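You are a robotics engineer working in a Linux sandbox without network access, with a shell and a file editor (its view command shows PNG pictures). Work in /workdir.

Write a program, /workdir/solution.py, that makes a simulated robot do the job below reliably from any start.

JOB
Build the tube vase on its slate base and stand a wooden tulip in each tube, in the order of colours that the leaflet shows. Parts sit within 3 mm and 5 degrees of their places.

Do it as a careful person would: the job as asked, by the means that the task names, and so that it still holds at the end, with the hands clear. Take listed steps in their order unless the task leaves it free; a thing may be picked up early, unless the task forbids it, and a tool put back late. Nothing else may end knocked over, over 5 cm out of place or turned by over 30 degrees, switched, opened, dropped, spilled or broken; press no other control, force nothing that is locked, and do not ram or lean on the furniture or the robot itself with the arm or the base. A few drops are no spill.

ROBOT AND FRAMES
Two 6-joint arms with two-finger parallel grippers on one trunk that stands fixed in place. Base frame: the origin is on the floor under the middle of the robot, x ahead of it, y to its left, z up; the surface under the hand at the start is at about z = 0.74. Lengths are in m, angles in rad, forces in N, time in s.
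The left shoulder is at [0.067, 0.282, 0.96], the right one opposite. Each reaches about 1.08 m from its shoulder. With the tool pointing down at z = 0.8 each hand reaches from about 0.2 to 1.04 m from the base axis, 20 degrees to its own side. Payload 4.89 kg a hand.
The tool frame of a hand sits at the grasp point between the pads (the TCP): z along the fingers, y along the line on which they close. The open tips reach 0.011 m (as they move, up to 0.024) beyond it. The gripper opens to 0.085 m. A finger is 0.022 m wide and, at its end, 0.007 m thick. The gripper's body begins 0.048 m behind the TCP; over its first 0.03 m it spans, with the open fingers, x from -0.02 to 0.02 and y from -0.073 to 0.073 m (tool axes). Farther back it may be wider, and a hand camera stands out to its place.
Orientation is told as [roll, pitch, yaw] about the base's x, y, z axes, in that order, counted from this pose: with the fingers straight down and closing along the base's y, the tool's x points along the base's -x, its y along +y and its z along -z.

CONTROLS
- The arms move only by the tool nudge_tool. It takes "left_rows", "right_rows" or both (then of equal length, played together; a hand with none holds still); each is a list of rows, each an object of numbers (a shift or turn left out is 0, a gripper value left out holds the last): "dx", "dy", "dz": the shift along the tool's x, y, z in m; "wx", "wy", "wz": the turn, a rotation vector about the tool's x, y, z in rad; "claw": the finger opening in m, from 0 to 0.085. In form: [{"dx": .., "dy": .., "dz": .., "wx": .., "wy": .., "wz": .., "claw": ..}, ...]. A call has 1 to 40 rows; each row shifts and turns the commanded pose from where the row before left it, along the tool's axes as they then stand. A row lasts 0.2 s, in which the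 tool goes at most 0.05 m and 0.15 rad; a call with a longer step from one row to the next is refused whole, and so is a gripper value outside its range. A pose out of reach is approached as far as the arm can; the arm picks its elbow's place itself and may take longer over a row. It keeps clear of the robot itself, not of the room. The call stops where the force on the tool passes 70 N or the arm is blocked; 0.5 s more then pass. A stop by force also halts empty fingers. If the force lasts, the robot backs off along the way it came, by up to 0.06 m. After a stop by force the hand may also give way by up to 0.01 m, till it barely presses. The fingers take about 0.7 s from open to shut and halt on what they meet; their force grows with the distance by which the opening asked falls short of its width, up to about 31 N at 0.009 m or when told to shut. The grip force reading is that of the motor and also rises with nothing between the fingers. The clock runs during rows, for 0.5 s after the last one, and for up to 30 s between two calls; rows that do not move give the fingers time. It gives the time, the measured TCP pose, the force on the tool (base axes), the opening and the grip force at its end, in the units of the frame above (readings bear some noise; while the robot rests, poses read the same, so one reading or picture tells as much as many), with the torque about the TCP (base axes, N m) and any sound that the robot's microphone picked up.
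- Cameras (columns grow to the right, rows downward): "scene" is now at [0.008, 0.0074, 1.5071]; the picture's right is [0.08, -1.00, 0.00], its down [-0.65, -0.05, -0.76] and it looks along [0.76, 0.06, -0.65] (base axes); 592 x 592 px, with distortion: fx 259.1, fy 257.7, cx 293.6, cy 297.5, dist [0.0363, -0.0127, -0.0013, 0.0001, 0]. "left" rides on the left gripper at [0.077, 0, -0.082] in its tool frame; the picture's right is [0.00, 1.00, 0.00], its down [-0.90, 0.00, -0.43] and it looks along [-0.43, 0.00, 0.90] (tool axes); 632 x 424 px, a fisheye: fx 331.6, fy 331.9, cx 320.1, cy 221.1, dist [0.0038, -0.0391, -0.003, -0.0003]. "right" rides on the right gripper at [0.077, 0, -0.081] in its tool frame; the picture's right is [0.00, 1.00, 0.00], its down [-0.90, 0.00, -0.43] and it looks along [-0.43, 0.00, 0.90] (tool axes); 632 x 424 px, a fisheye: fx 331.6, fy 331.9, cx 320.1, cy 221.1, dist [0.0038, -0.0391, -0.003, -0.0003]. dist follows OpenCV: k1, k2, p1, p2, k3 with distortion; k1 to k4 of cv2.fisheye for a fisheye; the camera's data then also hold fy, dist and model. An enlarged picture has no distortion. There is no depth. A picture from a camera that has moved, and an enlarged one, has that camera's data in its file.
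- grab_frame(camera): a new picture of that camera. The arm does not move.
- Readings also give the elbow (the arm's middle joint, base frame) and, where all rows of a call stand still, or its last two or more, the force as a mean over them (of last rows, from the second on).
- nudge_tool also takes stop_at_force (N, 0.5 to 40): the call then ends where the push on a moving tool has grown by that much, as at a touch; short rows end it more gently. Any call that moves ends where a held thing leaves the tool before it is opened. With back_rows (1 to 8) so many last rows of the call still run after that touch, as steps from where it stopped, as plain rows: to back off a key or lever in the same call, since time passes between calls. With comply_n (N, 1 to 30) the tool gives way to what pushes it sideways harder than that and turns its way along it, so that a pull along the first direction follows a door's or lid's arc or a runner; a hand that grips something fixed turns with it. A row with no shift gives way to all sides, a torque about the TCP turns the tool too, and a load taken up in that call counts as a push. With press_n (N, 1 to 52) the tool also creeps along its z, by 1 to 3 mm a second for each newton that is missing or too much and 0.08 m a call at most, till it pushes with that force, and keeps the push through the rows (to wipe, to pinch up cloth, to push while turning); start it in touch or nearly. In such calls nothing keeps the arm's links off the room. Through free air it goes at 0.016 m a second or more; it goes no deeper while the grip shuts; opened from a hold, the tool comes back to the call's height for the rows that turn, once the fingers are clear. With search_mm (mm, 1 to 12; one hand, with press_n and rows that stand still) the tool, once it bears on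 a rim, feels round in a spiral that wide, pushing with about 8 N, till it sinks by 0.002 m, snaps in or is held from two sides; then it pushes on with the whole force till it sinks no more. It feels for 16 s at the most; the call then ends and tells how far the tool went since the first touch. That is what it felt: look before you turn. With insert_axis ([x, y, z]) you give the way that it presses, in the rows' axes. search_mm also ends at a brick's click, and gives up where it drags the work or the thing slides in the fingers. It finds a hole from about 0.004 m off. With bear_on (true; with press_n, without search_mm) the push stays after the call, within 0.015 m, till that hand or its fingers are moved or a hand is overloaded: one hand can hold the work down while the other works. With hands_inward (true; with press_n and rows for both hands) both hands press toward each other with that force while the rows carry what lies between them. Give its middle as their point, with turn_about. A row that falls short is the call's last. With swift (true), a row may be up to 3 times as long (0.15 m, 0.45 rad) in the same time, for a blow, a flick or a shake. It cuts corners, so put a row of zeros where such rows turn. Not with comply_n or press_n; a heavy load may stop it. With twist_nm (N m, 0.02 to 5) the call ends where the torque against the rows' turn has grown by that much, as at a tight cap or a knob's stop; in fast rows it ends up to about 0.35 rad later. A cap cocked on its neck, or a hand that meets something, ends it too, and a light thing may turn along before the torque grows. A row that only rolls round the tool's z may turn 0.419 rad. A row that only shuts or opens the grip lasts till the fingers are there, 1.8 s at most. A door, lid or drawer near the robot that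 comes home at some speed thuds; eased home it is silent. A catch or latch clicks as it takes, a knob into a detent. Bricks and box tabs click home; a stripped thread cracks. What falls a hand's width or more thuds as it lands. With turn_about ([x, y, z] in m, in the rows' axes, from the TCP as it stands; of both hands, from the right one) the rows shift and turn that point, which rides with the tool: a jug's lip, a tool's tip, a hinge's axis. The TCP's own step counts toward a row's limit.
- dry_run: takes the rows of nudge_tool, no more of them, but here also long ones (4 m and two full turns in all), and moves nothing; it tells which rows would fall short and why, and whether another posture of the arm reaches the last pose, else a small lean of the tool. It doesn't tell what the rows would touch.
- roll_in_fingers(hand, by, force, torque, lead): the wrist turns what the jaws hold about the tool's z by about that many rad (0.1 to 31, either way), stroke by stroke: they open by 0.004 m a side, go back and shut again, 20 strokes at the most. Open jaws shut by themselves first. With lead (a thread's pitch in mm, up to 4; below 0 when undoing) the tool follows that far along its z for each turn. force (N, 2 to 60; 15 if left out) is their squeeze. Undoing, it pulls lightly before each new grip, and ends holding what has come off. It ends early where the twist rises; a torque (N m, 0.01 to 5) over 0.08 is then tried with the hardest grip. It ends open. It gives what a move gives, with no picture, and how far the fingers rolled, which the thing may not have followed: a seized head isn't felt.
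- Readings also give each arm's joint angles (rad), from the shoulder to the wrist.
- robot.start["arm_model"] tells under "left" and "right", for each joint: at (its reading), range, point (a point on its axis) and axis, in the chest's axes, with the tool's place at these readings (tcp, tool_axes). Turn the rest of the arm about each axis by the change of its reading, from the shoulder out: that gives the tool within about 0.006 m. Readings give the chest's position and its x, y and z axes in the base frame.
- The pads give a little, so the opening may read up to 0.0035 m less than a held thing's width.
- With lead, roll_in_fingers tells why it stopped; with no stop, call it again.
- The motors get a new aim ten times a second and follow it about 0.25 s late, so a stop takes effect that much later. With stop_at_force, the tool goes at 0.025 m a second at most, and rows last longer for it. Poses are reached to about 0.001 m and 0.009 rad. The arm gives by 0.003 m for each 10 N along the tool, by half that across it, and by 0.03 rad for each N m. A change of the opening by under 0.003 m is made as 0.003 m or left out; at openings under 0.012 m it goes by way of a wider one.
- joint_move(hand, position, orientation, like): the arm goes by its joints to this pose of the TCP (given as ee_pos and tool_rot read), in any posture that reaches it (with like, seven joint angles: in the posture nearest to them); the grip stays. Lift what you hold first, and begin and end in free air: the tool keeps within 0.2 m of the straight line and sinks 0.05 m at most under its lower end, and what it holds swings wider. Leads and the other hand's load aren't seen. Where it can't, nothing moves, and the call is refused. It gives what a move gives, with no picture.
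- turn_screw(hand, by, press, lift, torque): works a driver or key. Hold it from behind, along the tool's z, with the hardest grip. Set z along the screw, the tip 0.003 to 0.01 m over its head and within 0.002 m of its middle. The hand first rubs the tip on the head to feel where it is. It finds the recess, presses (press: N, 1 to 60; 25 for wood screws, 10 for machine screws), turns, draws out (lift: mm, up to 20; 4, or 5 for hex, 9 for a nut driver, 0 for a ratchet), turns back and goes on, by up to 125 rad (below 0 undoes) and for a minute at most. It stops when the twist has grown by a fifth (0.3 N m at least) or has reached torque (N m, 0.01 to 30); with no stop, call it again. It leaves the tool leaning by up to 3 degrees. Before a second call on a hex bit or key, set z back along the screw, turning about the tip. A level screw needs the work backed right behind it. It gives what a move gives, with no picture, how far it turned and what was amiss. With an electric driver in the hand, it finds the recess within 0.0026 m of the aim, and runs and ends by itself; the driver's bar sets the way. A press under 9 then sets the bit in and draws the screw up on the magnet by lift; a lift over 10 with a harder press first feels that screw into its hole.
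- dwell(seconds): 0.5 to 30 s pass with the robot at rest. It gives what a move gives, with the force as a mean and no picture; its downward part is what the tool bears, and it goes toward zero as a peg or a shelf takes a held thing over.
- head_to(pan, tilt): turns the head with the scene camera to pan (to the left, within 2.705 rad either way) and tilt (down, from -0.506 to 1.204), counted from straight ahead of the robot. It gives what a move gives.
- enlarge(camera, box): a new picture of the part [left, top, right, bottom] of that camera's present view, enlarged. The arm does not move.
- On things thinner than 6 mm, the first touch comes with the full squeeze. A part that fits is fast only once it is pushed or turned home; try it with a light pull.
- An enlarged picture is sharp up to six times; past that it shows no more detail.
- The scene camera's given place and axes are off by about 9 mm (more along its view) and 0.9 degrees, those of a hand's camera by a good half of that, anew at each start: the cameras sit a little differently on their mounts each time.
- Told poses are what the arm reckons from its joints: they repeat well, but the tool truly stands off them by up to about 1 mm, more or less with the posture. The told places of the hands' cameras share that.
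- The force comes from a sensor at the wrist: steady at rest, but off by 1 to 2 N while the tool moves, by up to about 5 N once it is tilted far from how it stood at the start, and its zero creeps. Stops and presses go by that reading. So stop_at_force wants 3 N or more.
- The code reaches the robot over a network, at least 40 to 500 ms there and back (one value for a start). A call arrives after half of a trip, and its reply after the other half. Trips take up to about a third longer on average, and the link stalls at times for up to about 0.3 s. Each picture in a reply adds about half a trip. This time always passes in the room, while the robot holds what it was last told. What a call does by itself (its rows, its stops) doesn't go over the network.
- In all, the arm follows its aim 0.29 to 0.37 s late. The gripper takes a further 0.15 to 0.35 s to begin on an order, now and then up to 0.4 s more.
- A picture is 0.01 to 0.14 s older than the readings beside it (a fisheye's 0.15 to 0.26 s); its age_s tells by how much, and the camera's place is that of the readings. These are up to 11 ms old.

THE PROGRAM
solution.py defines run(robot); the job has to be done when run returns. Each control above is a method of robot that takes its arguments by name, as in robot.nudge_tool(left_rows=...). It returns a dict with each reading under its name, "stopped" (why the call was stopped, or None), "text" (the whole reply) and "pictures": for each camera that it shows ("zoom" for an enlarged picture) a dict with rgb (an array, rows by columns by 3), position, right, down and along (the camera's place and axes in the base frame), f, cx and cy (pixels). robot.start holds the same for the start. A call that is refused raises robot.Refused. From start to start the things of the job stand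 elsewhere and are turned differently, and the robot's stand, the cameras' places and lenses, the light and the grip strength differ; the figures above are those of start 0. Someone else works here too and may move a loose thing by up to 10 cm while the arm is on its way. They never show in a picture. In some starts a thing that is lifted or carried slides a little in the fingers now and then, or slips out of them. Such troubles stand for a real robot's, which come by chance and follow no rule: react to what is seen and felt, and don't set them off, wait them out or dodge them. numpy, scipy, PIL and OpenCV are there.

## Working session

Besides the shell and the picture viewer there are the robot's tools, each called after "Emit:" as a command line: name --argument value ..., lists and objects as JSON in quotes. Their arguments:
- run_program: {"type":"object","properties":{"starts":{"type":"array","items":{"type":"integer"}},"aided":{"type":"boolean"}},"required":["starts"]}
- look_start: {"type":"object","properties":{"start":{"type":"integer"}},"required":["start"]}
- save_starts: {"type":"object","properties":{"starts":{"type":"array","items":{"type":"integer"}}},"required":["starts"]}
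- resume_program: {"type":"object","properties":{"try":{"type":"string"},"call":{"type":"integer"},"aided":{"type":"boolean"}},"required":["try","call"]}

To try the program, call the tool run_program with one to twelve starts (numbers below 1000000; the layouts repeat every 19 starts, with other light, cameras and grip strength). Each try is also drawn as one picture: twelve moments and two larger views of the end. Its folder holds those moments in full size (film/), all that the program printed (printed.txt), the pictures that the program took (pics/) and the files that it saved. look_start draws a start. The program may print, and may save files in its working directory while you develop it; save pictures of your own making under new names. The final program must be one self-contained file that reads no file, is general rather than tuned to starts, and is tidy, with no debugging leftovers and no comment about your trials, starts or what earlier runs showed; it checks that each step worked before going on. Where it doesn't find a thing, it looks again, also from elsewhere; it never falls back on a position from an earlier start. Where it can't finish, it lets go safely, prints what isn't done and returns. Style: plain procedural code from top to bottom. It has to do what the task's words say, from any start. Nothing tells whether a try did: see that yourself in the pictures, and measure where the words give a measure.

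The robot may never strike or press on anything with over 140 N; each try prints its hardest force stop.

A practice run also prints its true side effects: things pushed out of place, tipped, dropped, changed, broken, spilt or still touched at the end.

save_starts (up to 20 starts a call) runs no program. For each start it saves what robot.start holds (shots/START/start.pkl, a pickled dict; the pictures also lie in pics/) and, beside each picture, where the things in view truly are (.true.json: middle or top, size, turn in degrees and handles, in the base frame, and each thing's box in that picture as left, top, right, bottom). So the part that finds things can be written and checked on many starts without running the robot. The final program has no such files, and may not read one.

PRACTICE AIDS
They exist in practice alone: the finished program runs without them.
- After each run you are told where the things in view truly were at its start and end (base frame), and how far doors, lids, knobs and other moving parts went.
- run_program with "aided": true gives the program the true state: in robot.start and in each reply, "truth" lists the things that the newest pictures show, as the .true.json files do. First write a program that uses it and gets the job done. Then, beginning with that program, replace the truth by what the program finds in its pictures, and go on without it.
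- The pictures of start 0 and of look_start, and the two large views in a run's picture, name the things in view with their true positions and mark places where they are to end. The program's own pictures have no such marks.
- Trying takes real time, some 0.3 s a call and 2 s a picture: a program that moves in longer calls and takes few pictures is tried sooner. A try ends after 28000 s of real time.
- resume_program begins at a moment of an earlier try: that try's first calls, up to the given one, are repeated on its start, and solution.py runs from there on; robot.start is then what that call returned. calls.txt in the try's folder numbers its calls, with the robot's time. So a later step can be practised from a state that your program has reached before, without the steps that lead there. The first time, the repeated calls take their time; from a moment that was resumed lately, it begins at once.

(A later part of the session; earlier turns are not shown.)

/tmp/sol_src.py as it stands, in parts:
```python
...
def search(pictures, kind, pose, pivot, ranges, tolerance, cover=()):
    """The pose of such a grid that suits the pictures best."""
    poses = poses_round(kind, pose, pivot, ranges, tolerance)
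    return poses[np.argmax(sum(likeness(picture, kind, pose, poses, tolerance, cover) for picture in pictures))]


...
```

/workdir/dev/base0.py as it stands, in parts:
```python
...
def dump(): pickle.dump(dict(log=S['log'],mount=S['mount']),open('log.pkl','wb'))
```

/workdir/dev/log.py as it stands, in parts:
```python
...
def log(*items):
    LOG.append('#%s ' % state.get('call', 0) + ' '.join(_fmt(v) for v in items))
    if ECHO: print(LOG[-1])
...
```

```bash
cd /workdir; sed -n 425,486p runs/037_start138/log.txt | cut -c1-220; cat dev/shots.py
```

```text
#632    there tulip 0.1169 [0.23 0.18 0.29 0.93] [50 84 66 96]
#633 watch 1.456 [0.7562 -0.1625 1.142] ([0.7833 -0.6216 0] 0.9)
#636   side [0.0663 0.2033 0.0629] 0.8424
#636 hold tulip 1 [0.4671 -0.5648 1.149 0.4057 4.372 -0.0009] [0.8029 0.6982] E(0.5 2.8 -0.4 tilt 0) E(0.8 2.2 0.7 tilt 0)
#636    there tulip 0.1798 [0.28 0.24 0.31 0.93] [52 106 32 112]
#638 vase [0.0237 0.3841 -0.0033 -0.0137 0.0089 0.4142] E(0.6 2.6 0.4 tilt 0)
#638    there vase 0.1878 [0.24 0.29 0.24 0] [70 393 312 0]
#640   side [0.0996 -0.0041 -0.047] 0.8522
#640 hold tulip 1 [-0.3316 -0.0985 1.161 -0.2042 0.2577 -0.0007] [0.8025 0.6978] E(0.7 2.1 0.9 tilt 0) E(0.4 2.1 2.1 tilt 0)
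#640    there tulip 0.2034 [0.27 0.26 0.3 0.94] [52 108 43 118]
#645 lowered [-0.1147 -0.1408] [1.313 -0.599 9.242] [3 4.7 -1.1] False
#647   side [-0.0317 -0.0205 -0.2152] 0.8604
#647 hold tulip 1 [-0.3854 0.0613 0.0192 -0.1823 2.417 -0.0067] [0.612 0.5322] E(0.1 1.9 1.6 tilt 0) E(-0.3 1.9 1.7 tilt 0)
#647    there tulip 0.1135 [0.07 0.17 0.33 0.75] [10 74 54 77]
#647 misfit 1.981 -0.573 0.01127
#652 seated tulip 1 [-0.7529 -1.978 0.5805] 3.507 E(-0.3 3.4 0.3 tilt 4)
#652    there tulip 0.145 [0 0.21 0.24 0.95] [0 88 183 65]
#652 snapshot
#652 colours [0]
#652 plan 0.5318 (tulip 3 left) ([0.0041 0.2198 0] -0.01838)
#655 spot tulip 3 [-0.3988 -0.0392 0.0021 0 0.0002 -7.391] E(0.3 2.2 -0.7 tilt 90)
#655    there tulip 0.1208 [0.16 0.18 0.25 1] [38 74 66 67]
#660 spot tulip 3 [-1.341 -0.4603 0.0016 -0 -0.0001 7.603] E(-1.1 2.0 -0.7 tilt 90)
#660    there tulip 0.1107 [0.21 0.17 0.26 1] [18 74 38 65]
#665 down [0.3828 -0.0303 0.0265] False
#666 gap 0.0076 44.8 [-2 -0.7 1.4]
#670 hold tulip 3 [1.026 0.5232 -0.4307 0.0133 15.46 0.6083] [1.231 1.071] E(-1.2 1.2 -0.7 tilt 90) E(-0.1 1.7 -1.0 tilt 90)
#670    there tulip 0.1502 [0.24 0.21 -0.03 0.96] [88 99 1 128]
#670 place 0.4667 ([-0.7836 -1.12 0] -0.6111)
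#672 watch 1.223 [0.7361 -0.078 1.053] ([0.7833 -0.6216 0] 1.107e-17)
#675   side [-0.1275 -0.4865 -0.1885] 0.594
#675 hold tulip 3 [-0.967 -0.3931 3.55 0.7737 -2.617 -0] [0.7412 0.6424] E(1.1 1.7 -0.2 tilt 0) E(0.2 1.9 3.4 tilt 0)
#675    there tulip 0.1673 [0.16 0.23 0.42 0.83] [52 103 66 118]
#677 vase [-0.1444 -0.4599 0.0147 -0.0126 0.0038 -0.1823] E(0.5 2.2 0.4 tilt 0)
#677    there vase 0.2592 [0.31 0.3 0.32 0] [324 576 335 0]
#679   side [-0.0152 0.0664 -0.0984] 0.7087
#679 hold tulip 3 [0.7892 0.4575 -0.6598 0.6833 -8.547 0.0014] [0.6688 0.5815] E(0.5 1.7 4.0 tilt 0) E(1.4 1.6 3.3 tilt 0)
#679    there tulip 0.1347 [0.17 0.19 0.36 0.87] [52 110 66 118]
#684 lowered [-0.0872 -0.3901] [1.057 -0.4023 5.309] [3.7 5.2 -0.9] False
#686   side [0.3293 0.1517 0.0981] 0.8305
#686 hold tulip 3 [-0.1965 -0.4636 -1.866 -0.5346 -1.77 -0.0046] [0.4722 0.4106] E(0.8 2.3 4.5 tilt 1) E(0.4 2.0 2.6 tilt 1)
#686    there tulip 0.0632 [0.06 0.12 0.26 0.62] [12 77 66 85]
#686 misfit 1.589 -0.4107 0.006226
#691 seated tulip 3 [-0.7171 -4.312 2.555] 3.634 E(0.4 2.4 2.2 tilt 4)
#691    there tulip 0.1225 [0 0.18 0.24 0.92] [0 88 198 65]
#698 spot slate [0.0966 0.295 -0.2762 -0.0111 -0.0193 -0.9673] E(0.6 2.5 0.1 tilt 0)
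#698    there vase 0.2135 [0.28 0.25 0.29 0] [987 1920 1257 0]
#701 seated tulip 3 [-7.317 -1.062 2.917] 4.581 E(-2.4 4.1 2.2 tilt 4)
#701    there tulip -0.006812 [0 0.05 0.24 0.93] [0 90 198 66]
#704 seated tulip 1 [-0.2613 -4.517 0.4069] 4.48 E(0.5 2.9 -0.3 tilt 4)
#704    there tulip 0.1782 [0 0.24 0.24 0.95] [0 90 198 66]
#707 seated tulip 4 [3.913 -4.628 2.392] 3.803 E(3.7 2.8 1.8 tilt 4)
#707    there tulip 0.1648 [0 0.22 0.26 0.87] [0 90 174 66]
#710 seated tulip 2 [4.082 -3.346 0.5067] 3.936 E(1.2 1.5 -0.2 tilt 4)
#710    there tulip 0.1097 [0 0.22 0.15 0.96] [0 87 156 62]
#713 seated tulip 5 [3.198 -2.994 1.723] 3.242 E(1.8 2.5 1.1 tilt 4)
#713    there tulip 0.1606 [0 0.22 0.25 0.93] [0 60 132 44]
#716 seated tulip 3 [-7.644 -0.9818 3.05] 4.642 E(-2.6 4.2 2.3 tilt 4)
#716    there tulip -0.006905 [0 0.05 0.24 0.92] [0 90 198 69]
#721 leads tulip ((0.26 E(-0.3 2.5 2.4 tilt 4)) (0.11 E(107.6 44.0 -89.2 tilt 4)) (0.08 E(-39.9 81.7 -138.6 tilt 4)) (0.07 E(91.7 14.1 -70.9 tilt 4)) (0.07 E(149.3 22.0 -102.6 tilt 4)) (0.05 E(75.7 7.9 -65.4 tilt 4)) (0.
#728 examined tulip [0.7802 0.0979 0.8872] [0.0333 0.0614 0.9976] 0.1761 E(0.2 2.9 1.2 tilt 4)
#728    there tulip 0.08413 [0.17 0.14 0.21 0.67] [15 205 232 156]
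# shots.py RUN n n n ... : montage of the recorded pictures of these calls -> v/a.png
import pickle, cv2, numpy as np, sys
rec=pickle.load(open(f'/workdir/runs/{sys.argv[1]}/rec.pkl','rb'))
ims=[]; S=480
for n in map(int,sys.argv[2:]):
    name,kw,r=rec[n]
    im=cv2.imdecode(r['pictures']['zoom']['rgb'],1)[...,::-1].copy()
    k=S/max(im.shape[:2]); im=cv2.resize(im,None,fx=k,fy=k,interpolation=cv2.INTER_AREA)[:S,:S]
    c=np.zeros((S,S,3),np.uint8); c[:im.shape[0],:im.shape[1]]=im
    cv2.putText(c,f"{n} {kw['camera']}",(5,25),0,0.8,(0,255,255),2); ims.append(c)
while len(ims)%3: ims.append(ims[0]*0)
cv2.imwrite('/workdir/v/a.png',np.vstack([np.hstack(ims[i:i+3]) for i in range(0,len(ims),3)]))
```

```bash
cd /workdir; cat dev/log.py | head -70; cat > /tmp/st.py <<'E'
import re,glob,numpy as np,sys,pickle
rows=[]
for f in sorted(glob.glob('/workdir/runs/*/log.txt')):
    L=open(f).read().split('\n')
    for i,l in enumerate(L):
        m=re.search(r'there (.+?) (-?[\d.e-]+) \[([^\]]*)\] \[([^\]]*)\]',l)
        if m:
            v=[float(x) for x in m.group(3).replace(',',' ').split()]; n=[int(float(x)) for x in m.group(4).replace(',',' ').split()]
            if len(v)!=4: continue
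            E=re.findall(r'E\((\S+) (\S+) (\S+) tilt (\d+)\)',L[i-1])
            err=np.linalg.norm([float(x) for x in E[-1][:3]]) if E else -1
            rows.append((m.group(1),float(m.group(2)),v,n,f.split('/')[-2],round(err,1),L[i-1][:32]))
pickle.dump(rows,open('/tmp/rows.pkl','wb'))
from collections import Counter
print(Counter(r[0] for r in rows)); print(sorted({r[4][:3] for r in rows}))
for kind in ('tulip','vase','upright','wide rail','narrow rail','slate'):
    print('==',kind)
    for r in sorted([r for r in rows if r[0]==kind],key=lambda r:r[1]):
        if r[1]<0.03 or r[5]>9: print(r[1:])
E
python /tmp/st.py | cut -c1-150
```

```text
def _fmt(v):
    if isinstance(v, str): return v
    if isinstance(v, (bool, np.bool_)) or v is None: return str(v)
    try:
        a = np.asarray(v, float)
    except Exception:
        return '(' + ' '.join(_fmt(x) for x in v) + ')' if isinstance(v, (tuple, list)) else str(v)
    if a.ndim == 0: return '%.4g' % a
    return '[' + ' '.join(_fmt(x) for x in np.round(a, 4)) + ']'
def log(*items):
    LOG.append('#%s ' % state.get('call', 0) + ' '.join(_fmt(v) for v in items))
    if ECHO: print(LOG[-1])
LOG = []; ECHO = False

_TN = {'slate': ('slate base', 0.012), 'upright': ('oak upright', 0.0505), 'wide rail': ('wide rail', 0.006), 'narrow rail': ('narrow rail', 0.006), 'tube': ('glass tube', 0.069), 'tulip': ('wooden tulip', 0.1245), 'vase': ('slate base', 0.012), 'block': ('none', 0)}
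def truth_error(kind, pose):
    n, h = _TN[kind]; c = apply(pose, (0, 0, h))
    ts = [t for t in state.get('truth') or [] if t['name'] == n]
    if not ts: return 'T?'
    t = min(ts, key=lambda t: np.linalg.norm(c - t['centre']))
    e = (c - t['centre']) * 1000
    return 'E(%.1f %.1f %.1f tilt %s)' % (*e, t['tilt'])

SNAP = None
def snapshot():
    import pickle
    keep = {k: v for k, v in state.items() if k not in ('robot', 'truth', 'readings')}
    keep['lens'] = {c: {**p, 'rgb': p['rgb'].shape} for c, p in state['lens'].items()}
    if not ECHO: pickle.dump(keep, open('snap_%d.pkl' % state.get('call', 0), 'wb'))
    log('snapshot')
def resumed(robot):
    if SNAP is None: return False
    import pickle, base64
    state.clear(); state.update(pickle.loads(base64.b64decode(SNAP)))
    state['lens'] = {c: {**p, 'rgb': np.zeros(p['rgb'], np.uint8)} for c, p in state['lens'].items()}
    state.setdefault('tried', []); state.setdefault('knocked', False); state.setdefault('near bound', 0.55)
    state['robot'] = robot; state['readings'] = robot.dwell(seconds=0.5)
    return True
Counter({'tulip': 2277, 'tube': 1364, 'vase': 587, 'upright': 469, 'wide rail': 248, 'narrow rail': 236, 'slate': 1})
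['019', '020', '021', '022', '023', '026', '027', '028', '029', '032', '033', '034', '035', '036', '037']
== tulip
(-0.42, [0.08, 0.18, 0.1, 0.0], [152, 296, 258, 268], '019_start39', np.float64(327.5), '#751 examined tulip [0.4963 -0.1')
(-0.42, [0.07, 0.16, 0.1, 0.0], [152, 296, 258, 268], '019_start39', np.float64(326.8), '#1445 examined tulip [0.4958 -0.')
(-0.4165, [0.05, 0.07, 0.05, 0.0], [128, 259, 165, 201], '019_start39', np.float64(264.8), '#1482 examined tulip [1.067 0.05')
(-0.416, [0.08, 0.15, -0.03, 0.0], [152, 296, 182, 268], '019_start0', np.float64(265.6), '#2924 examined tulip [1.137 0.22')
(-0.4143, [0.07, 0.16, -0.03, 0.01], [152, 296, 182, 268], '019_start0', np.float64(270.7), '#1560 examined tulip [1.141 0.22')
(-0.4126, [0.13, 0.23, 0.02, 0.01], [152, 296, 258, 268], '019_start0', np.float64(135.7), '#2734 examined tulip [0.6709 0.1')
(-0.4116, [0.18, 0.21, -0.01, 0.01], [112, 296, 228, 264], '019_start0', np.float64(137.3), '#2256 examined tulip [0.7532 0.1')
(-0.4112, [0.1, 0.24, 0.01, 0.01], [109, 296, 248, 262], '019_start0', np.float64(131.2), '#1170 examined tulip [0.727 0.19')
(-0.4106, [0.04, 0.04, 0.14, 0.01], [114, 223, 216, 201], '019_start0', np.float64(358.5), '#1079 examined tulip [1.036 -0.3')
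(-0.4098, [0.12, 0.24, 0.0, 0.01], [108, 296, 244, 262], '019_start0', np.float64(132.0), '#906 examined tulip [0.7304 0.19')
(-0.4098, [0.15, 0.23, 0.02, 0.01], [152, 296, 258, 268], '019_start0', np.float64(136.4), '#2894 examined tulip [0.6682 0.1')
(-0.4093, [0.14, 0.23, 0.01, 0.01], [112, 296, 232, 262], '019_start0', np.float64(136.1), '#876 examined tulip [0.7485 0.19')
(-0.4089, [0.18, 0.2, -0.01, 0.01], [112, 296, 225, 262], '019_start0', np.float64(137.9), '#2585 examined tulip [0.7549 0.1')
(-0.4089, [0.17, 0.22, 0.01, 0.01], [112, 296, 233, 264], '019_start0', np.float64(136.0), '#2705 examined tulip [0.749 0.19')
(-0.4086, [0.13, 0.24, 0.01, 0.01], [120, 296, 242, 268], '019_start0', np.float64(132.7), '#2141 examined tulip [0.735 0.19')
(-0.4086, [0.16, 0.21, 0.01, 0.01], [112, 296, 233, 263], '019_start0', np.float64(135.8), '#2858 examined tulip [0.7483 0.1')
(-0.4085, [0.11, 0.24, -0.0, 0.01], [116, 296, 245, 264], '019_start0', np.float64(132.0), '#1061 examined tulip [0.7313 0.1')
(-0.4081, [0.15, 0.22, 0.01, 0.01], [120, 296, 233, 268], '019_start0', np.float64(136.1), '#2382 examined tulip [0.7488 0.1')
(-0.408, [0.13, 0.22, 0.01, 0.01], [152, 296, 258, 268], '019_start0', np.float64(135.8), '#912 examined tulip [0.6704 0.18')
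(-0.4075, [0.12, 0.24, 0.01, 0.01], [116, 296, 242, 266], '019_start0', np.float64(132.8), '#1206 examined tulip [0.735 0.19')
(-0.4074, [0.14, 0.23, 0.0, 0.01], [116, 296, 244, 264], '019_start0', np.float64(132.1), '#2728 examined tulip [0.7333 0.1')
(-0.4073, [0.12, 0.24, 0.01, 0.01], [112, 296, 246, 262], '019_start0', np.float64(131.4), '#1031 examined tulip [0.7287 0.1')
(-0.4072, [0.15, 0.23, 0.01, 0.01], [112, 296, 233, 262], '019_start0', np.float64(135.6), '#2112 examined tulip [0.7477 0.1')
(-0.4071, [0.12, 0.24, 0.0, 0.01], [116, 296, 246, 266], '019_start0', np.float64(131.5), '#2106 examined tulip [0.7288 0.1')
(-0.4071, [0.14, 0.24, -0.0, 0.01], [120, 296, 245, 268], '019_start0', np.float64(132.0), '#2376 examined tulip [0.7305 0.1')
(-0.4069, [0.14, 0.24, 0.0, 0.01], [112, 296, 245, 262], '019_start0', np.float64(131.6), '#870 examined tulip [0.7282 0.19')
(-0.4069, [0.13, 0.24, 0.0, 0.01], [112, 296, 246, 262], '019_start0', np.float64(131.7), '#1523 examined tulip [0.7289 0.1')
(-0.4068, [0.15, 0.22, 0.01, 0.01], [116, 296, 233, 264], '019_start0', np.float64(136.2), '#1487 examined tulip [0.7489 0.1')
(-0.4066, [0.15, 0.22, 0.01, 0.01], [119, 296, 233, 268], '019_start0', np.float64(135.9), '#1964 examined tulip [0.7481 0.1')
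(-0.4066, [0.15, 0.23, 0.02, 0.01], [152, 296, 258, 268], '019_start0', np.float64(136.6), '#2000 examined tulip [0.6678 0.1')
(-0.4066, [0.17, 0.2, 0.02, 0.01], [137, 296, 258, 266], '019_start39', np.float64(221.7), '#1426 examined tulip [0.6878 0.1')
(-0.4065, [0.17, 0.2, 0.02, 0.01], [135, 296, 258, 266], '019_start39', np.float64(221.2), '#910 examined tulip [0.6889 0.18')
(-0.4064, [0.16, 0.24, 0.0, 0.01], [116, 292, 202, 259], '019_start39', np.float64(188.6), '#726 examined tulip [0.7459 0.17')
(-0.4062, [0.13, 0.24, 0.0, 0.01], [140, 296, 243, 268], '019_start0', np.float64(132.5), '#1958 examined tulip [0.7336 0.1')
(-0.4061, [0.14, 0.23, 0.02, 0.01], [152, 296, 258, 268], '019_start0', np.float64(136.4), '#1691 examined tulip [0.668 0.18')
(-0.4061, [0.14, 0.25, -0.01, 0.01], [116, 296, 244, 266], '019_start0', np.float64(132.1), '#2272 examined tulip [0.7324 0.1')
(-0.4061, [0.16, 0.2, 0.01, 0.01], [137, 296, 258, 263], '019_start39', np.float64(216.7), '#1293 examined tulip [0.696 0.18')
(-0.4059, [0.13, 0.23, -0.01, 0.01], [116, 292, 201, 259], '019_start39', np.float64(188.2), '#904 examined tulip [0.7474 0.17')
(-0.4058, [0.15, 0.23, 0.02, 0.01], [152, 296, 258, 268], '019_start0', np.float64(136.3), '#1529 examined tulip [0.6683 0.1')
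(-0.4058, [0.13, 0.22, 0.01, 0.01], [116, 296, 234, 266], '019_start0', np.float64(135.5), '#1685 examined tulip [0.7466 0.1')
(-0.4058, [0.14, 0.22, 0.01, 0.01], [152, 296, 258, 268], '019_start0', np.float64(135.6), '#1833 examined tulip [0.6707 0.1')
(-0.4058, [0.15, 0.24, 0.0, 0.01], [120, 292, 202, 261], '019_start39', np.float64(188.4), '#1145 examined tulip [0.7464 0.1')
(-0.4057, [0.14, 0.24, 0.0, 0.01], [120, 296, 245, 268], '019_start0', np.float64(131.9), '#1649 examined tulip [0.7298 0.1')
(-0.4057, [0.12, 0.25, 0.01, 0.01], [141, 296, 247, 268], '019_start0', np.float64(131.5), '#2549 examined tulip [0.7273 0.1')
(-0.4056, [0.14, 0.23, -0.01, 0.01], [132, 292, 202, 261], '019_start39', np.float64(188.2), '#868 examined tulip [0.7464 0.17')
(-0.4055, [0.13, 0.25, -0.01, 0.01], [140, 296, 245, 268], '019_start0', np.float64(131.8), '#2250 examined tulip [0.7303 0.1')
(-0.4053, [0.15, 0.22, 0.01, 0.01], [116, 296, 233, 264], '019_start0', np.float64(135.9), '#2418 examined tulip [0.7485 0.1')
(-0.4052, [0.13, 0.24, 0.01, 0.01], [112, 296, 242, 262], '019_start0', np.float64(132.8), '#1359 examined tulip [0.7351 0.1')
(-0.4051, [0.12, 0.23, 0.01, 0.01], [116, 296, 246, 266], '019_start0', np.float64(131.6), '#2699 examined tulip [0.7287 0.1')
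(-0.4043, [0.15, 0.24, -0.0, 0.02], [117, 292, 202, 261], '019_start39', np.float64(188.4), '#1287 examined tulip [0.7461 0.1')
(-0.4041, [0.14, 0.22, 0.01, 0.02], [120, 296, 233, 268], '019_start0', np.float64(136.1), '#1655 examined tulip [0.7487 0.1')
(-0.404, [0.16, 0.21, 0.01, 0.02], [113, 296, 233, 264], '019_start0', np.float64(136.0), '#2555 examined tulip [0.7489 0.1')
(-0.4039, [0.14, 0.22, 0.01, 0.02], [120, 296, 233, 268], '019_start0', np.float64(136.0), '#1804 examined tulip [0.7487 0.1')
(-0.4038, [0.04, 0.18, 0.02, 0.02], [120, 292, 200, 261], '019_start39', np.float64(188.4), '#1456 examined tulip [0.7475 0.1')
(-0.4036, [0.11, 0.24, 0.01, 0.02], [116, 296, 242, 266], '019_start0', np.float64(132.6), '#1994 examined tulip [0.7349 0.1')
(-0.4036, [0.13, 0.23, 0.02, 0.02], [152, 296, 258, 268], '019_start0', np.float64(136.1), '#2412 examined tulip [0.6691 0.1')
(-0.4035, [0.0, 0.02, 0.08, 0.02], [0, 78, 170, 57], '022_start105', np.float64(41.0), '#654 seated tulip 1 [-8.682 -2.0')
(-0.4034, [0.14, 0.23, 0.01, 0.02], [152, 296, 258, 268], '019_start0', np.float64(136.3), '#2278 examined tulip [0.6684 0.1')
(-0.4033, [0.15, 0.23, 0.02, 0.02], [152, 296, 258, 268], '019_start0', np.float64(136.6), '#2591 examined tulip [0.6675 0.1')
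(-0.4032, [0.07, 0.19, 0.02, 0.02], [116, 292, 201, 259], '019_start39', np.float64(188.2), '#1323 examined tulip [0.7466 0.1')
(-0.4031, [0.14, 0.24, -0.0, 0.02], [116, 296, 244, 266], '019_start0', np.float64(132.1), '#1827 examined tulip [0.7322 0.1')
(-0.4029, [0.09, 0.21, 0.0, 0.02], [118, 292, 201, 261], '019_start39', np.float64(188.3), '#1056 examined tulip [0.7468 0.1')
(-0.4027, [0.12, 0.23, -0.01, 0.02], [152, 296, 242, 268], '019_start0', np.float64(131.3), '#1493 examined tulip [0.6925 0.1')
(-0.4025, [0.14, 0.22, 0.02, 0.02], [152, 296, 258, 268], '019_start0', np.float64(135.8), '#1067 examined tulip [0.67 0.189')
(-0.4025, [0.14, 0.22, 0.01, 0.02], [152, 296, 258, 268], '019_start0', np.float64(135.7), '#1212 examined tulip [0.6701 0.1')
(-0.4025, [0.14, 0.23, -0.01, 0.02], [116, 292, 201, 259], '019_start39', np.float64(188.1), '#762 examined tulip [0.7469 0.17')
(-0.4021, [0.17, 0.2, 0.02, 0.02], [136, 296, 258, 265], '019_start39', np.float64(219.6), '#874 examined tulip [0.6913 0.18')
(-0.4018, [0.16, 0.22, 0.01, 0.02], [112, 296, 233, 264], '019_start0', np.float64(135.9), '#1329 examined tulip [0.748 0.19')
(-0.4017, [0.14, 0.24, -0.01, 0.02], [118, 292, 203, 261], '019_start39', np.float64(188.5), '#1020 examined tulip [0.7461 0.1')
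(-0.4015, [0.13, 0.23, 0.01, 0.02], [152, 296, 258, 268], '019_start0', np.float64(135.5), '#2135 examined tulip [0.6709 0.1')
(-0.4014, [0.14, 0.23, 0.02, 0.02], [152, 296, 258, 268], '019_start0', np.float64(136.4), '#1365 examined tulip [0.6681 0.1')
(-0.3999, [0.17, 0.2, 0.01, 0.02], [136, 296, 258, 264], '019_start39', np.float64(218.2), '#1151 examined tulip [0.6929 0.1')
(-0.3999, [0.05, 0.21, 0.0, 0.02], [140, 292, 201, 261], '019_start39', np.float64(187.9), '#1181 examined tulip [0.747 0.17')
(-0.3992, [0.16, 0.23, -0.01, 0.02], [120, 292, 202, 261], '019_start39', np.float64(188.4), '#1420 examined tulip [0.746 0.17')
(-0.3985, [0.16, 0.19, 0.02, 0.02], [137, 296, 258, 263], '019_start39', np.float64(216.1), '#1329 examined tulip [0.6979 0.1')
(-0.3981, [0.18, 0.2, 0.02, 0.02], [136, 296, 258, 265], '019_start39', np.float64(220.5), '#732 examined tulip [0.6903 0.18')
(-0.3963, [0.12, 0.17, 0.09, 0.02], [152, 226, 180, 219], '019_start0', np.float64(436.6), '#1376 examined tulip [1.087 -0.4')
(-0.3959, [0.17, 0.2, 0.01, 0.02], [134, 296, 258, 262], '019_start39', np.float64(215.6), '#1026 examined tulip [0.698 0.18')
(-0.3949, [0.16, 0.19, 0.0, 0.03], [137, 296, 258, 262], '019_start39', np.float64(215.8), '#768 examined tulip [0.698 0.181')
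(-0.3947, [0.11, 0.22, 0.1, 0.03], [152, 225, 180, 218], '019_start0', np.float64(439.4), '#2745 examined tulip [1.09 -0.44')
(-0.3936, [0.11, 0.21, 0.09, 0.03], [152, 230, 180, 221], '019_start0', np.float64(437.6), '#2159 examined tulip [1.089 -0.4')
(-0.393, [0.12, 0.22, 0.1, 0.03], [152, 228, 180, 220], '019_start0', np.float64(438.5), '#2429 examined tulip [1.089 -0.4')
(-0.3928, [0.12, 0.22, 0.09, 0.03], [152, 227, 180, 219], '019_start0', np.float64(438.2), '#2905 examined tulip [1.089 -0.4')
(-0.3924, [0.11, 0.22, 0.1, 0.03], [152, 224, 180, 217], '019_start0', np.float64(439.5), '#1223 examined tulip [1.089 -0.4')
(-0.3914, [0.11, 0.21, 0.09, 0.03], [152, 231, 180, 222], '019_start0', np.float64(438.5), '#2608 examined tulip [1.089 -0.4')
(-0.3891, [0.1, 0.21, 0.1, 0.03], [152, 228, 180, 220], '019_start0', np.float64(439.7), '#2289 examined tulip [1.09 -0.44')
(-0.3889, [0.04, 0.16, 0.16, 0.03], [152, 296, 182, 268], '019_start0', np.float64(259.5), '#1391 examined tulip [0.9602 0.3')
(-0.388, [0.12, 0.19, 0.04, 0.03], [152, 296, 182, 268], '019_start0', np.float64(254.4), '#2617 examined tulip [0.956 0.36')
(-0.3878, [0.11, 0.18, 0.04, 0.03], [152, 296, 182, 268], '019_start0', np.float64(254.4), '#1094 examined tulip [0.956 0.36')
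(-0.3878, [0.12, 0.18, 0.03, 0.03], [152, 296, 182, 268], '019_start0', np.float64(254.2), '#1861 examined tulip [0.9558 0.3')
(-0.3875, [0.1, 0.16, 0.11, 0.03], [152, 296, 182, 268], '019_start0', np.float64(255.3), '#1556 examined tulip [0.9569 0.3')
(-0.3873, [0.12, 0.18, 0.02, 0.03], [152, 296, 182, 268], '019_start0', np.float64(254.2), '#939 examined tulip [0.9559 0.36')
(-0.3867, [0.09, 0.15, 0.1, 0.03], [152, 296, 182, 268], '019_start0', np.float64(255.1), '#1718 examined tulip [0.9567 0.3')
(-0.3864, [0.03, 0.04, 0.16, 0.03], [114, 224, 214, 202], '019_start0', np.float64(379.0), '#1541 examined tulip [1.04 -0.41')
(-0.3863, [0.09, 0.16, 0.11, 0.03], [152, 296, 182, 268], '019_start0', np.float64(254.6), '#2026 examined tulip [0.9562 0.3')
(-0.3863, [0.12, 0.18, 0.03, 0.03], [152, 296, 182, 268], '019_start0', np.float64(254.6), '#2304 examined tulip [0.9562 0.3')
(-0.3849, [0.1, 0.15, 0.1, 0.04], [152, 296, 182, 268], '019_start0', np.float64(255.0), '#2168 examined tulip [0.9567 0.3')
(-0.3845, [0.09, 0.15, 0.11, 0.04], [152, 296, 182, 268], '019_start0', np.float64(255.1), '#2920 examined tulip [0.9567 0.3')
(-0.3838, [0.04, 0.04, 0.16, 0.04], [114, 230, 217, 208], '019_start0', np.float64(381.4), '#2153 examined tulip [1.037 -0.4')
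(-0.3835, [0.02, 0.04, 0.14, 0.04], [114, 222, 218, 201], '019_start0', np.float64(381.1), '#1845 examined tulip [1.04 -0.42')
(-0.3829, [0.14, 0.17, 0.11, 0.04], [152, 241, 180, 229], '019_start39', np.float64(462.0), '#921 examined tulip [1.088 -0.43')
(-0.3822, [0.08, 0.14, 0.12, 0.04], [152, 296, 182, 268], '019_start0', np.float64(255.9), '#2760 examined tulip [0.9573 0.3')
< truncated lines 146-170 >
...4(166.2), '#38 seated tulip 1 [-13.11 -16.2')
(-0.1211, [0.1, 0.17, 0.24, 0.33], [12, 78, 66, 84], '023_start114', np.float64(3.0), '#963 hold tulip 4 [-1.303 0.176 ')
(-0.1181, [0.0, 0.09, 0.07, 0.04], [0, 90, 198, 69], '032_start107', np.float64(246.6), '#32 seated tulip 4 [-6.638 1.026')
(-0.1147, [0.0, 0.01, 0.04, 0.05], [0, 76, 186, 57], '032_start107', np.float64(275.2), '#29 seated tulip 2 [13.59 -4.23 ')
(-0.1091, [0.1, 0.02, 0.0, 0.31], [51, 102, 0, 109], '021_start0', np.float64(49.5), '#3 hold tulip 3 [9.637 0.9828 16')
(-0.1042, [0.08, 0.01, 0.0, 0.32], [49, 108, 0, 104], '020_start0', np.float64(50.3), '#3 hold tulip 3 [8.78 1.2 16.01 ')
(-0.1001, [-0.01, 0.0, 0.06, 0.06], [6, 76, 132, 56], '032_start107', np.float64(318.8), '#26 seated tulip 2 [-4.733 18.25')
(-0.0904, [0.13, 0.14, -0.05, 0.68], [105, 161, 27, 169], '037_start132', np.float64(24.8), '#441 hold tulip 3 [-9.375 0.512 ')
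(-0.06438, [0.07, -0.0, 0.01, 0.3], [54, 81, 66, 104], '037_start131', np.float64(20.1), '#567 hold tulip 2 [-7.579 0.0488')
(-0.06359, [0.09, 0.17, 0.25, 0.39], [20, 110, 132, 113], '023_start114', np.float64(1.2), '#762 far hold [0.7953 0.2652 -3.')
(-0.0632, [0.12, 0.11, 0.3, 0.39], [24, 113, 133, 123], '023_start114', np.float64(1.2), '#1236 far hold [-0.4254 -0.5413 ')
(-0.06311, [0.1, 0.16, 0.17, 0.39], [16, 76, 67, 89], '023_start114', np.float64(6.7), '#633 hold tulip 4 [0.0664 -0.092')
(-0.05932, [0.05, 0.04, -0.02, 0.25], [52, 77, 66, 99], '033_start107', np.float64(29.8), '#72 hold tulip 3 [-9.752 0.0782 ')
(-0.05755, [0.05, 0.1, 0.22, 0.36], [75, 147, 132, 123], '019_start39', np.float64(8.5), '#1489 seated tulip 4 [-14.59 -6.')
(-0.05668, [0.05, 0.1, 0.22, 0.36], [75, 148, 132, 124], '019_start39', np.float64(8.3), '#806 seated tulip 4 [-14.8 -6.49')
(-0.0562, [0.08, 0.15, 0.28, 0.39], [18, 122, 132, 115], '023_start114', np.float64(0.8), '#700 far hold [0.1364 0.8251 0.6')
(-0.05607, [0.11, 0.0, 0.03, 0.32], [76, 106, 8, 120], '029_start107', np.float64(9.1), '#19 hold tulip 2 [8.966 0.2372 2')
(-0.0536, [0.08, 0.02, -0.01, 0.51], [52, 77, 66, 91], '035_start107', np.float64(23.1), '#90 hold tulip 4 [-8.586 -0.0843')
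(-0.05252, [0.03, 0.01, 0.11, 0.33], [68, 130, 84, 126], '028_start107', np.float64(21.2), '#66 hold tulip 3 [8.718 0.3137 -')
(-0.0523, [0.18, 0.16, -0.01, 0.79], [114, 131, 54, 143], '023_start114', np.float64(3.4), '#809 far hold [6.775 0.5954 19.5')
(-0.05115, [0.04, 0.07, -0.01, 0.47], [114, 222, 186, 201], '021_start0', np.float64(50.0), '#33 spot tulip 3 [0.3894 -2.841 ')
(-0.04847, [0.05, 0.01, 0.0, 0.37], [58, 87, 54, 107], '037_start132', np.float64(21.6), '#590 hold tulip 5 [-8.326 -0.141')
(-0.04659, [0.11, 0.19, 0.27, 0.4], [16, 85, 67, 90], '023_start114', np.float64(3.1), '#1121 hold tulip 4 [-1.615 -0.41')
(-0.04413, [0.13, 0.2, 0.25, 0.41], [20, 80, 66, 90], '023_start114', np.float64(5.4), '#1042 hold tulip 4 [-0.6544 -0.4')
(-0.04381, [0.02, 0.04, -0.0, 0.51], [44, 107, 42, 92], '033_start107', np.float64(9.2), '#313 hold tulip 1 [0.1952 -0.239')
(-0.04032, [0.14, 0.02, 0.01, 0.37], [54, 74, 60, 92], '033_start107', np.float64(97.8), '#75 far hold [-76.75 -2.312 64.2')
(-0.03881, [0.21, 0.15, 0.07, 0.38], [22, 134, 105, 110], '019_start39', np.float64(13.1), '#953 seated tulip 1 [-3.098 -7.6')
(-0.03846, [0.09, 0.08, 0.25, 0.38], [80, 148, 132, 124], '019_start39', np.float64(8.3), '#673 seated tulip 4 [-15.87 -6.2')
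(-0.03816, [0.09, 0.08, 0.25, 0.38], [81, 148, 132, 125], '019_start39', np.float64(8.2), '#676 seated tulip 4 [-15.91 -6.3')
(-0.03791, [0.14, 0.03, 0.09, 0.42], [22, 150, 130, 123], '019_start0', np.float64(7.9), '#796 seated tulip 2 [-5.492 -0.5')
(-0.03687, [0.01, 0.04, 0.2, 0.41], [16, 109, 127, 111], '023_start114', np.float64(8.1), '#966 far hold [7.556 -0.3165 -3.')
(-0.03459, [0.08, 0.04, 0.09, 0.43], [22, 154, 129, 127], '019_start0', np.float64(8.3), '#2777 seated tulip 2 [-4.082 0.8')
(-0.03433, [0.06, 0.04, 0.09, 0.43], [22, 155, 132, 128], '019_start0', np.float64(8.1), '#1878 seated tulip 2 [-4.131 0.9')
(-0.03418, [0.13, 0.04, 0.09, 0.42], [22, 150, 129, 122], '019_start0', np.float64(7.9), '#802 seated tulip 2 [-5.056 -0.0')
(-0.03344, [0.1, 0.06, 0.01, 0.47], [114, 222, 198, 201], '023_start114', np.float64(9.8), '#993 spot tulip 4 [-0.3905 -3.75')
(-0.03297, [0.06, 0.16, 0.28, 0.42], [18, 114, 132, 113], '023_start114', np.float64(2.4), '#887 far hold [0.7407 0.2315 0.8')
(-0.02982, [0.04, 0.03, 0.03, 0.4], [2, 71, 67, 66], '036_start107', np.float64(19.6), '#29 hold tulip 2 [7.623 -0.5078 ')
(-0.02826, [0.06, 0.04, 0.08, 0.43], [22, 150, 128, 125], '019_start0', np.float64(8.5), '#1410 seated tulip 2 [-3.788 1.1')
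(-0.02695, [0.12, 0.04, 0.07, 0.44], [19, 152, 128, 122], '019_start0', np.float64(8.0), '#1573 seated tulip 2 [-3.791 0.9')
(-0.02606, [0.08, 0.04, 0.08, 0.43], [21, 152, 128, 123], '019_start0', np.float64(7.8), '#1248 seated tulip 2 [-4.215 0.8')
(-0.025, [0.08, 0.04, 0.08, 0.45], [21, 145, 126, 121], '019_start0', np.float64(8.1), '#1735 seated tulip 2 [-3.962 0.7')
(-0.02492, [0.09, 0.05, 0.08, 0.45], [21, 146, 127, 121], '019_start0', np.float64(8.2), '#2630 seated tulip 2 [-3.881 0.9')
(-0.02491, [0.08, 0.05, 0.08, 0.44], [21, 146, 126, 120], '019_start0', np.float64(8.0), '#1111 seated tulip 2 [-3.901 0.7')
(-0.02425, [0.06, 0.05, 0.08, 0.45], [22, 150, 127, 123], '019_start0', np.float64(7.9), '#2462 seated tulip 2 [-4.211 0.6')
(-0.0232, [0.05, 0.05, 0.07, 0.42], [23, 151, 131, 126], '019_start0', np.float64(8.4), '#2321 seated tulip 2 [-3.938 0.9')
(-0.02267, [0.09, 0.05, 0.08, 0.43], [21, 150, 128, 122], '019_start0', np.float64(7.8), '#2185 seated tulip 2 [-4.02 0.67')
(-0.02067, [0.04, 0.05, 0.08, 0.43], [23, 151, 128, 124], '019_start0', np.float64(8.4), '#955 seated tulip 2 [-4.134 1.21')
(-0.0197, [0.06, 0.05, 0.08, 0.43], [23, 147, 128, 124], '019_start0', np.float64(8.1), '#2043 seated tulip 2 [-4.05 0.64')
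(-0.01753, [0.12, 0.04, 0.11, 0.86], [79, 90, 15, 101], '023_start107', np.float64(4.1), '#559 hold tulip 4 [8.413 -0.2146')
(-0.01615, [0.27, 0.14, 0.12, 0.4], [18, 136, 106, 107], '019_start39', np.float64(13.2), '#1220 seated tulip 1 [-2.864 -8.')
(-0.01562, [0.04, 0.06, 0.02, 0.74], [113, 159, 175, 157], '033_start107', np.float64(23.5), '#179 spot tulip 3 [-3.348 1.468 ')
(-0.01558, [0.11, 0.16, 0.25, 0.43], [45, 116, 127, 116], '023_start114', np.float64(0.9), '#636 far hold [0.193 0.1133 -4.7')
(-0.01108, [0.02, 0.14, 0.03, 0.44], [48, 110, 67, 114], '022_start102', np.float64(7.1), '#590 hold tulip 5 [9.657 -0.0589')
(-0.00949, [0.07, 0.13, 0.14, 0.41], [65, 142, 107, 111], '019_start39', np.float64(13.4), '#670 seated tulip 1 [-2.947 -8.5')
(-0.009326, [0.01, 0.13, 0.28, 0.44], [47, 121, 133, 122], '023_start114', np.float64(2.4), '#1124 far hold [-1.83 -1.886 -2.')
(-0.008512, [-0.01, 0.13, 0.12, 0.41], [66, 138, 111, 110], '019_start39', np.float64(10.3), '#1362 seated tulip 1 [-3.775 -11')
(-0.007268, [0.13, 0.13, 0.14, 0.41], [9, 109, 132, 88], '019_start0', np.float64(11.1), '#949 seated tulip 3 [2.401 0.369')
(-0.006905, [0.0, 0.05, 0.24, 0.92], [0, 90, 198, 69], '037_start138', np.float64(5.4), '#716 seated tulip 3 [-7.644 -0.9')
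(-0.006812, [0.0, 0.05, 0.24, 0.93], [0, 90, 198, 66], '037_start138', np.float64(5.2), '#701 seated tulip 3 [-7.317 -1.0')
(-0.006777, [0.07, 0.07, 0.11, 0.41], [55, 83, 66, 100], '022_start102', np.float64(30.7), '#442 hold tulip 4 [-10 0.9529 28')
(-0.006736, [0.04, 0.14, 0.03, 0.65], [114, 222, 155, 201], '023_start114', np.float64(13.7), '#835 spot tulip 4 [5.754 1.76 0.')
(-0.006188, [-0.01, 0.13, 0.13, 0.41], [67, 136, 132, 109], '019_start39', np.float64(10.1), '#809 seated tulip 1 [-4.03 -11.1')
(-0.006081, [-0.0, 0.13, 0.12, 0.41], [66, 138, 110, 110], '019_start39', np.float64(10.2), '#1105 seated tulip 1 [-3.776 -11')
(-0.004537, [-0.0, 0.13, 0.14, 0.42], [65, 140, 132, 109], '019_start39', np.float64(10.2), '#679 seated tulip 1 [-4.007 -11.')
(-0.002136, [0.21, 0.08, 0.04, 0.84], [114, 222, 198, 201], '023_start114', np.float64(4.5), '#1072 spot tulip 4 [2.476 1.193 ')
(0.001702, [0.22, 0.18, 0.04, 0.99], [90, 108, 19, 129], '023_start117', np.float64(1.9), '#554 hold tulip 5 [-0.8008 -0.75')
(0.01243, [-0.0, 0.13, 0.11, 0.43], [66, 136, 109, 105], '019_start39', np.float64(10.0), '#1504 seated tulip 1 [-3.627 -10')
(0.01421, [0.13, 0.18, 0.05, 1.0], [38, 74, 19, 67], '023_start108', np.float64(3.2), '#521 spot tulip 5 [-1.608 -0.142')
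(0.01476, [0.05, 0.15, 0.05, 0.89], [114, 186, 144, 174], '037_start132', np.float64(16.4), '#617 spot tulip 1 [4.692 -2.753 ')
(0.01568, [0.0, 0.09, 0.26, 0.87], [0, 90, 170, 69], '022_start105', np.float64(3.7), '#759 seated tulip 5 [-0.4059 3.0')
(0.01648, [0.22, 0.09, 0.08, 0.96], [94, 89, 4, 124], '022_start102', np.float64(1.5), '#586 hold tulip 5 [1.033 -0.8923')
(0.01668, [0.25, 0.26, 0.06, 0.98], [88, 134, 23, 154], '037_start131', np.float64(0.9), '#658 hold tulip 1 [1.06 -0.6486 ')
(0.01728, [0.26, 0.11, 0.15, 0.44], [13, 109, 132, 92], '019_start0', np.float64(11.9), '#799 seated tulip 3 [-4.639 -7.0')
(0.01874, [0.09, 0.08, 0.06, 0.93], [75, 92, 7, 85], '028_start107', np.float64(9.0), '#19 hold tulip 2 [6.405 -0.3387 ')
(0.01889, [0.1, 0.14, 0.06, 1.0], [28, 74, 22, 67], '037_start131', np.float64(2.9), '#606 spot tulip 2 [-3.309 -0.209')
(0.01929, [0.09, 0.08, 0.17, 0.67], [16, 68, 66, 81], '023_start117', np.float64(1.7), '#493 hold tulip 4 [-1.705 0.2787')
(0.01973, [0.12, 0.08, 0.11, 0.55], [9, 78, 54, 68], '033_start107', np.float64(1.6), '#234 hold tulip 3 [-2.185 0.3476')
(0.02023, [0.08, 0.09, 0.16, 0.68], [11, 86, 57, 81], '022_start105', np.float64(5.4), '#611 hold tulip 3 [-0.5058 -0.05')
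(0.0207, [0.07, 0.09, 0.22, 0.73], [12, 78, 67, 87], '022_start102', np.float64(2.9), '#696 hold tulip 2 [-2.26 -0.2275')
(0.02178, [0.22, 0.09, 0.16, 0.46], [20, 114, 132, 88], '019_start0', np.float64(12.2), '#1404 seated tulip 3 [-4.528 -7.')
(0.02221, [0.26, 0.1, 0.15, 0.44], [19, 115, 132, 90], '019_start0', np.float64(12.5), '#952 seated tulip 3 [-5.065 -7.5')
(0.02375, [0.26, 0.1, 0.15, 0.44], [13, 109, 132, 90], '019_start0', np.float64(12.1), '#1567 seated tulip 3 [-4.694 -7.')
(0.02408, [0.21, 0.09, 0.15, 0.45], [13, 106, 132, 87], '019_start0', np.float64(13.0), '#1729 seated tulip 3 [-2.722 -5.')
(0.02411, [0.21, 0.16, 0.06, 0.95], [64, 104, 19, 106], '035_start107', np.float64(0.8), '#308 hold tulip 1 [-0.1781 -0.11')
(0.02449, [0.07, 0.1, 0.24, 0.44], [75, 142, 132, 120], '019_start39', np.float64(6.8), '#1093 seated tulip 4 [-14.87 -7.')
(0.02487, [0.22, 0.24, 0.06, 0.97], [88, 134, 23, 142], '037_start129', np.float64(1.2), '#667 hold tulip 4 [-0.1052 -1.22')
(0.0249, [0.03, 0.09, 0.06, 0.52], [114, 222, 198, 201], '023_start114', np.float64(12.1), '#1151 spot tulip 4 [2.895 -0.828')
(0.02538, [0.23, 0.1, 0.15, 0.45], [20, 113, 132, 89], '019_start0', np.float64(12.3), '#2456 seated tulip 3 [-4.617 -7.')
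(0.02573, [0.11, 0.09, 0.07, 0.47], [100, 137, 38, 129], '028_start107', np.float64(13.7), '#69 far hold [-2.254 -2.781 -3.5')
(0.02625, [0.13, 0.13, 0.07, 0.8], [27, 66, 60, 78], '036_start107', np.float64(3.6), '#142 hold tulip 4 [-1.769 0.3775')
(0.02714, [0.25, 0.1, 0.15, 0.45], [13, 108, 132, 94], '019_start0', np.float64(12.0), '#2037 seated tulip 3 [-4.803 -7.')
(0.0273, [0.09, 0.1, 0.2, 0.74], [15, 70, 66, 76], '019_start44', np.float64(1.3), '#486 hold tulip 3 [-0.9991 -0.01')
(0.0279, [0.26, 0.1, 0.15, 0.46], [13, 106, 132, 91], '019_start0', np.float64(12.1), '#2624 seated tulip 3 [-4.268 -7.')
(0.02801, [0.23, 0.1, 0.15, 0.47], [20, 116, 132, 89], '019_start0', np.float64(12.1), '#2771 seated tulip 3 [-4.38 -7.3')
(0.02801, [0.13, 0.16, 0.07, 1.0], [38, 56, 15, 51], '037_start129', np.float64(2.8), '#615 spot tulip 3 [-0.8401 -0.16')
(0.02819, [0.21, 0.1, 0.15, 0.46], [13, 108, 132, 86], '019_start0', np.float64(12.9), '#2315 seated tulip 3 [-3.296 -5.')
(0.02849, [0.05, 0.13, 0.25, 0.48], [28, 111, 133, 114], '023_start114', np.float64(2.0), '#1045 far hold [-0.9324 -0.948 -')
(0.02888, [0.26, 0.1, 0.15, 0.45], [13, 109, 132, 91], '019_start0', np.float64(12.1), '#1242 seated tulip 3 [-4.883 -7.')
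(0.02919, [0.25, 0.1, 0.15, 0.45], [13, 109, 132, 91], '019_start0', np.float64(12.6), '#1105 seated tulip 3 [-4.755 -7.')
(0.02933, [0.09, 0.21, 0.32, 0.19], [38, 64, 33, 51], '037_start134', np.float64(2.9), '#495 spot tulip 5 [-0.6187 -0.63')
(0.02946, [0.16, 0.1, 0.18, 0.99], [105, 179, 171, 165], '022_start105', np.float64(2.6), '#322 spot tulip 5 [-2.462 0.3202')
(0.03043, [0.1, 0.23, 0.07, 0.82], [82, 129, 34, 142], '023_start114', np.float64(19.4), '#806 hold tulip 4 [-2.001 0.7738')
(0.03282, [0.21, 0.1, 0.14, 0.45], [20, 116, 132, 91], '019_start0', np.float64(12.0), '#1872 seated tulip 3 [-4.809 -7.')
(0.0346, [0.16, 0.1, 0.24, 0.99], [20, 74, 40, 66], '021_start0', np.float64(12.3), '#75 spot tulip 3 [-5.601 0.0698 ')
(0.03567, [0.21, 0.11, 0.15, 0.46], [20, 111, 132, 92], '019_start0', np.float64(12.2), '#2179 seated tulip 3 [-4.799 -7.')
(0.04163, [0.1, 0.18, 0.08, 0.96], [103, 181, 120, 163], '033_start107', np.float64(9.8), '#176 spot tulip 1 [4.913 -3.354 ')
(0.04453, [0.08, 0.18, 0.08, 0.96], [38, 74, 16, 67], '023_start114', np.float64(12.1), '#1158 spot tulip 4 [2.41 -0.479 ')
(0.04486, [0.04, 0.1, 0.11, 0.74], [110, 107, 5, 127], '029_start107', np.float64(10.1), '#22 far hold [0.8464 -0.1823 9.4')
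(0.05687, [0.0, 0.12, 0.22, 0.86], [0, 51, 49, 39], '037_start138', np.float64(10.2), '#732 spot tulip 3 [4.148 6.093 -')
(0.09531, [0.15, 0.17, 0.14, 0.85], [114, 139, 67, 152], '021_start0', np.float64(52.3), '#6 far hold [-3.812 1.755 11.86 ')
(0.1171, [0.16, 0.18, 0.34, 0.49], [40, 71, 69, 60], '028_start107', np.float64(11.6), '#23 hold tulip 2 [-0.3669 0.5303')
(0.1331, [0.11, 0.19, 0.21, 0.75], [38, 74, 66, 67], '023_start114', np.float64(11.9), '#1153 spot tulip 4 [-1.231 -0.75')
== vase
(-0.08261, [0.03, -0.0, 0.01, 0.0], [968, 1905, 1225, 0], '019_start0', np.float64(24.2), '#779 spot slate [3.039 -3.716 0.')
(-0.06112, [-0.01, 0.22, 0.32, 0.0], [32, 126, 230, 0], '037_start130', np.float64(1.0), '#162 vase [1.302 0.5693 0.001 -0')
(-0.01475, [0.38, 0.07, 0.27, 0.0], [107, 49, 153, 0], '022_start106', np.float64(1.3), '#163 vase [-0.563 1.234 -0.0122 ')
(0.003237, [0.09, 0.27, 0.21, 0.0], [211, 836, 609, 0], '019_start83', np.float64(1.2), '#322 vase [-0.1563 0.2969 -0.031')
== upright
(0.02636, [0.14, 0.16, 0.2, 0.0], [115, 374, 56, 0], '023_start109', np.float64(0.7), '#121 hold second upright [1.803 ')
(0.02987, [0.15, 0.16, 0.26, 0.0], [114, 361, 44, 0], '023_start109', np.float64(1.1), '#78 hold first upright [0.3695 0')
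== wide rail
== narrow rail
(0.02991, [0.16, 0.29, 0.24, 0.0], [156, 370, 140, 0], '019_start83', np.float64(1.7), '#205 hold narrow rail [-0.3085 0')
== slate
(-0.08539, [0.09, -0.02, -0.01, 0.0], [184, 491, 211, 0], '019_start0', -1, '#779    there vase -0.08261 [0.0')
```

```bash
cd /workdir; for p in 037_start133:351 037_start138:313 037_start136:331; do r=${p%:*}; n=${p#*:}; echo == $r; grep -n "^#$n TROUBLE" runs/$r/log.txt | cut -d: -f1 | while read k; do sed -n "$((k-10)),$((k))p" runs/$r/log.txt | grep -v there | cut -c1-150; done; done; grep -l "left the tool" runs/*/log.txt runs/*/printed.txt 2>/dev/null | tr '\n' ' '; grep -h "left the tool" runs/0[12]*/log.txt | grep -v TROUBLE | cut -c1-60
```

```text
== 037_start133
#336 snapshot
#336 plan 0.4813 (tube 1 right) ([0.1812 -0.6761 0] 0.2618)
#339 spot tube 1 [1.085 0.0236 0.0007 0.0069 -0.0012 0] E(1.9 0.4 -0.6 tilt 0)
#344 spot tube 1 [0.1862 0.0186 0.0533 0.0035 0.013 0] E(2.1 0.4 -0.6 tilt 0)
#349 down [0.4303 0.4049 -0.1686] False
#350 gap 0.0237 25.6 [-0.3 0 -0.5]
   #351 t=630 stopped in row 5 (right hand): the held thing left the tool; the commanded pose is now the measured one
#351 TROUBLE the right hand was stopped: stopped in row 5 (right hand): the held thing left the tool; the commanded pose is now the measured one
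== 037_start138
#298 snapshot
#298 plan 0.4731 (tube 4 right) ([0.1812 -0.6761 0] 0.2618)
#301 spot tube 4 [1.065 -0.0847 0.0086 -0.0005 0.008 0] E(2.1 1.4 -0.2 tilt 0)
#306 spot tube 4 [0.2975 -0.1281 0.0445 0.002 0.0144 0] E(2.4 1.3 -0.2 tilt 0)
#311 down [-0.0024 -0.0368 0.0072] False
#312 gap 0.0236 45.3 [-0.6 -1.6 1.1]
   #313 t=457 stopped in row 5 (right hand): the held thing left the tool; the commanded pose is now the measured one
#313 TROUBLE the right hand was stopped: stopped in row 5 (right hand): the held thing left the tool; the commanded pose is now the measured one
== 037_start136
#321 down [-0.0145 -0.3808 -0.4311] False
#322 gap 0.024 26.1 [-1.4 -1.2 0.1]
#326 hold tube 5 [-1.249 -0.0035 -18.75 -4.034 -4.577 -0.0635] [0.2322 0.4556] E(0.4 1.8 19.9 tilt 1) E(0.2 0.8 1.1 tilt 1)
#326 place 0.008266 ([0.3995 -0.5669 0] 0.6075)
#327 watch 0.9759 [0.7474 0.1553 0.9992] ([-0.7833 -0.6216 0] -5.895e-17)
#330   side [-0.543 -0.1604 -0.6873] 0.6619
#330 hold tube 5 [-0.3036 0.7339 -0.2018 -1.23 -0.1988 -0.0053] [0.2882 0.2506] E(0.5 0.0 1.4 tilt 1) E(-0.1 0.4 1.2 tilt 1)
   #331 t=569 stopped in row 5 (right hand): the held thing left the tool; the commanded pose is now the measured one
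#331 TROUBLE the right hand was stopped: stopped in row 5 (right hand): the held thing left the tool; the commanded pose is now the measured one
runs/010_start0/log.txt runs/012_start0/log.txt runs/019_start0/log.txt runs/022_start105/log.txt runs/023_start114/log.txt runs/023_start116/log.txt runs/037_start133/log.txt runs/037_start136/log.txt runs/037_start138/log.txt runs/010_start0/printed.txt runs/012_start0/printed.txt runs/019_start0/printed.txt runs/022_start105/printed.txt runs/023_start114/printed.txt runs/023_start116/printed.txt runs/037_start133/printed.txt runs/037_start136/printed.txt runs/037_start138/printed.txt    #132 t=215 stopped in row 4 (left hand): the held thing l
<run_path>.Trouble: the left hand was stopped: stopped in ro
   #286 t=498 stopped in row 5 (right hand): the held thing 
   #235 t=386 stopped in row 5 (right hand): the held thing 
   #389 t=590 stopped in row 5 (right hand): the held thing 
   #498 t=736 stopped in row 5 (right hand): the held thing 
   #276 t=461 stopped in row 5 (right hand): the held thing 
   #635 t=1019 heard: thud | stopped in row 8 (left hand): t
   #892 t=1638 heard: thud, thud | stopped in row 37 (left h
   #271 t=510 stopped in row 5 (right hand): the held thing 
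```

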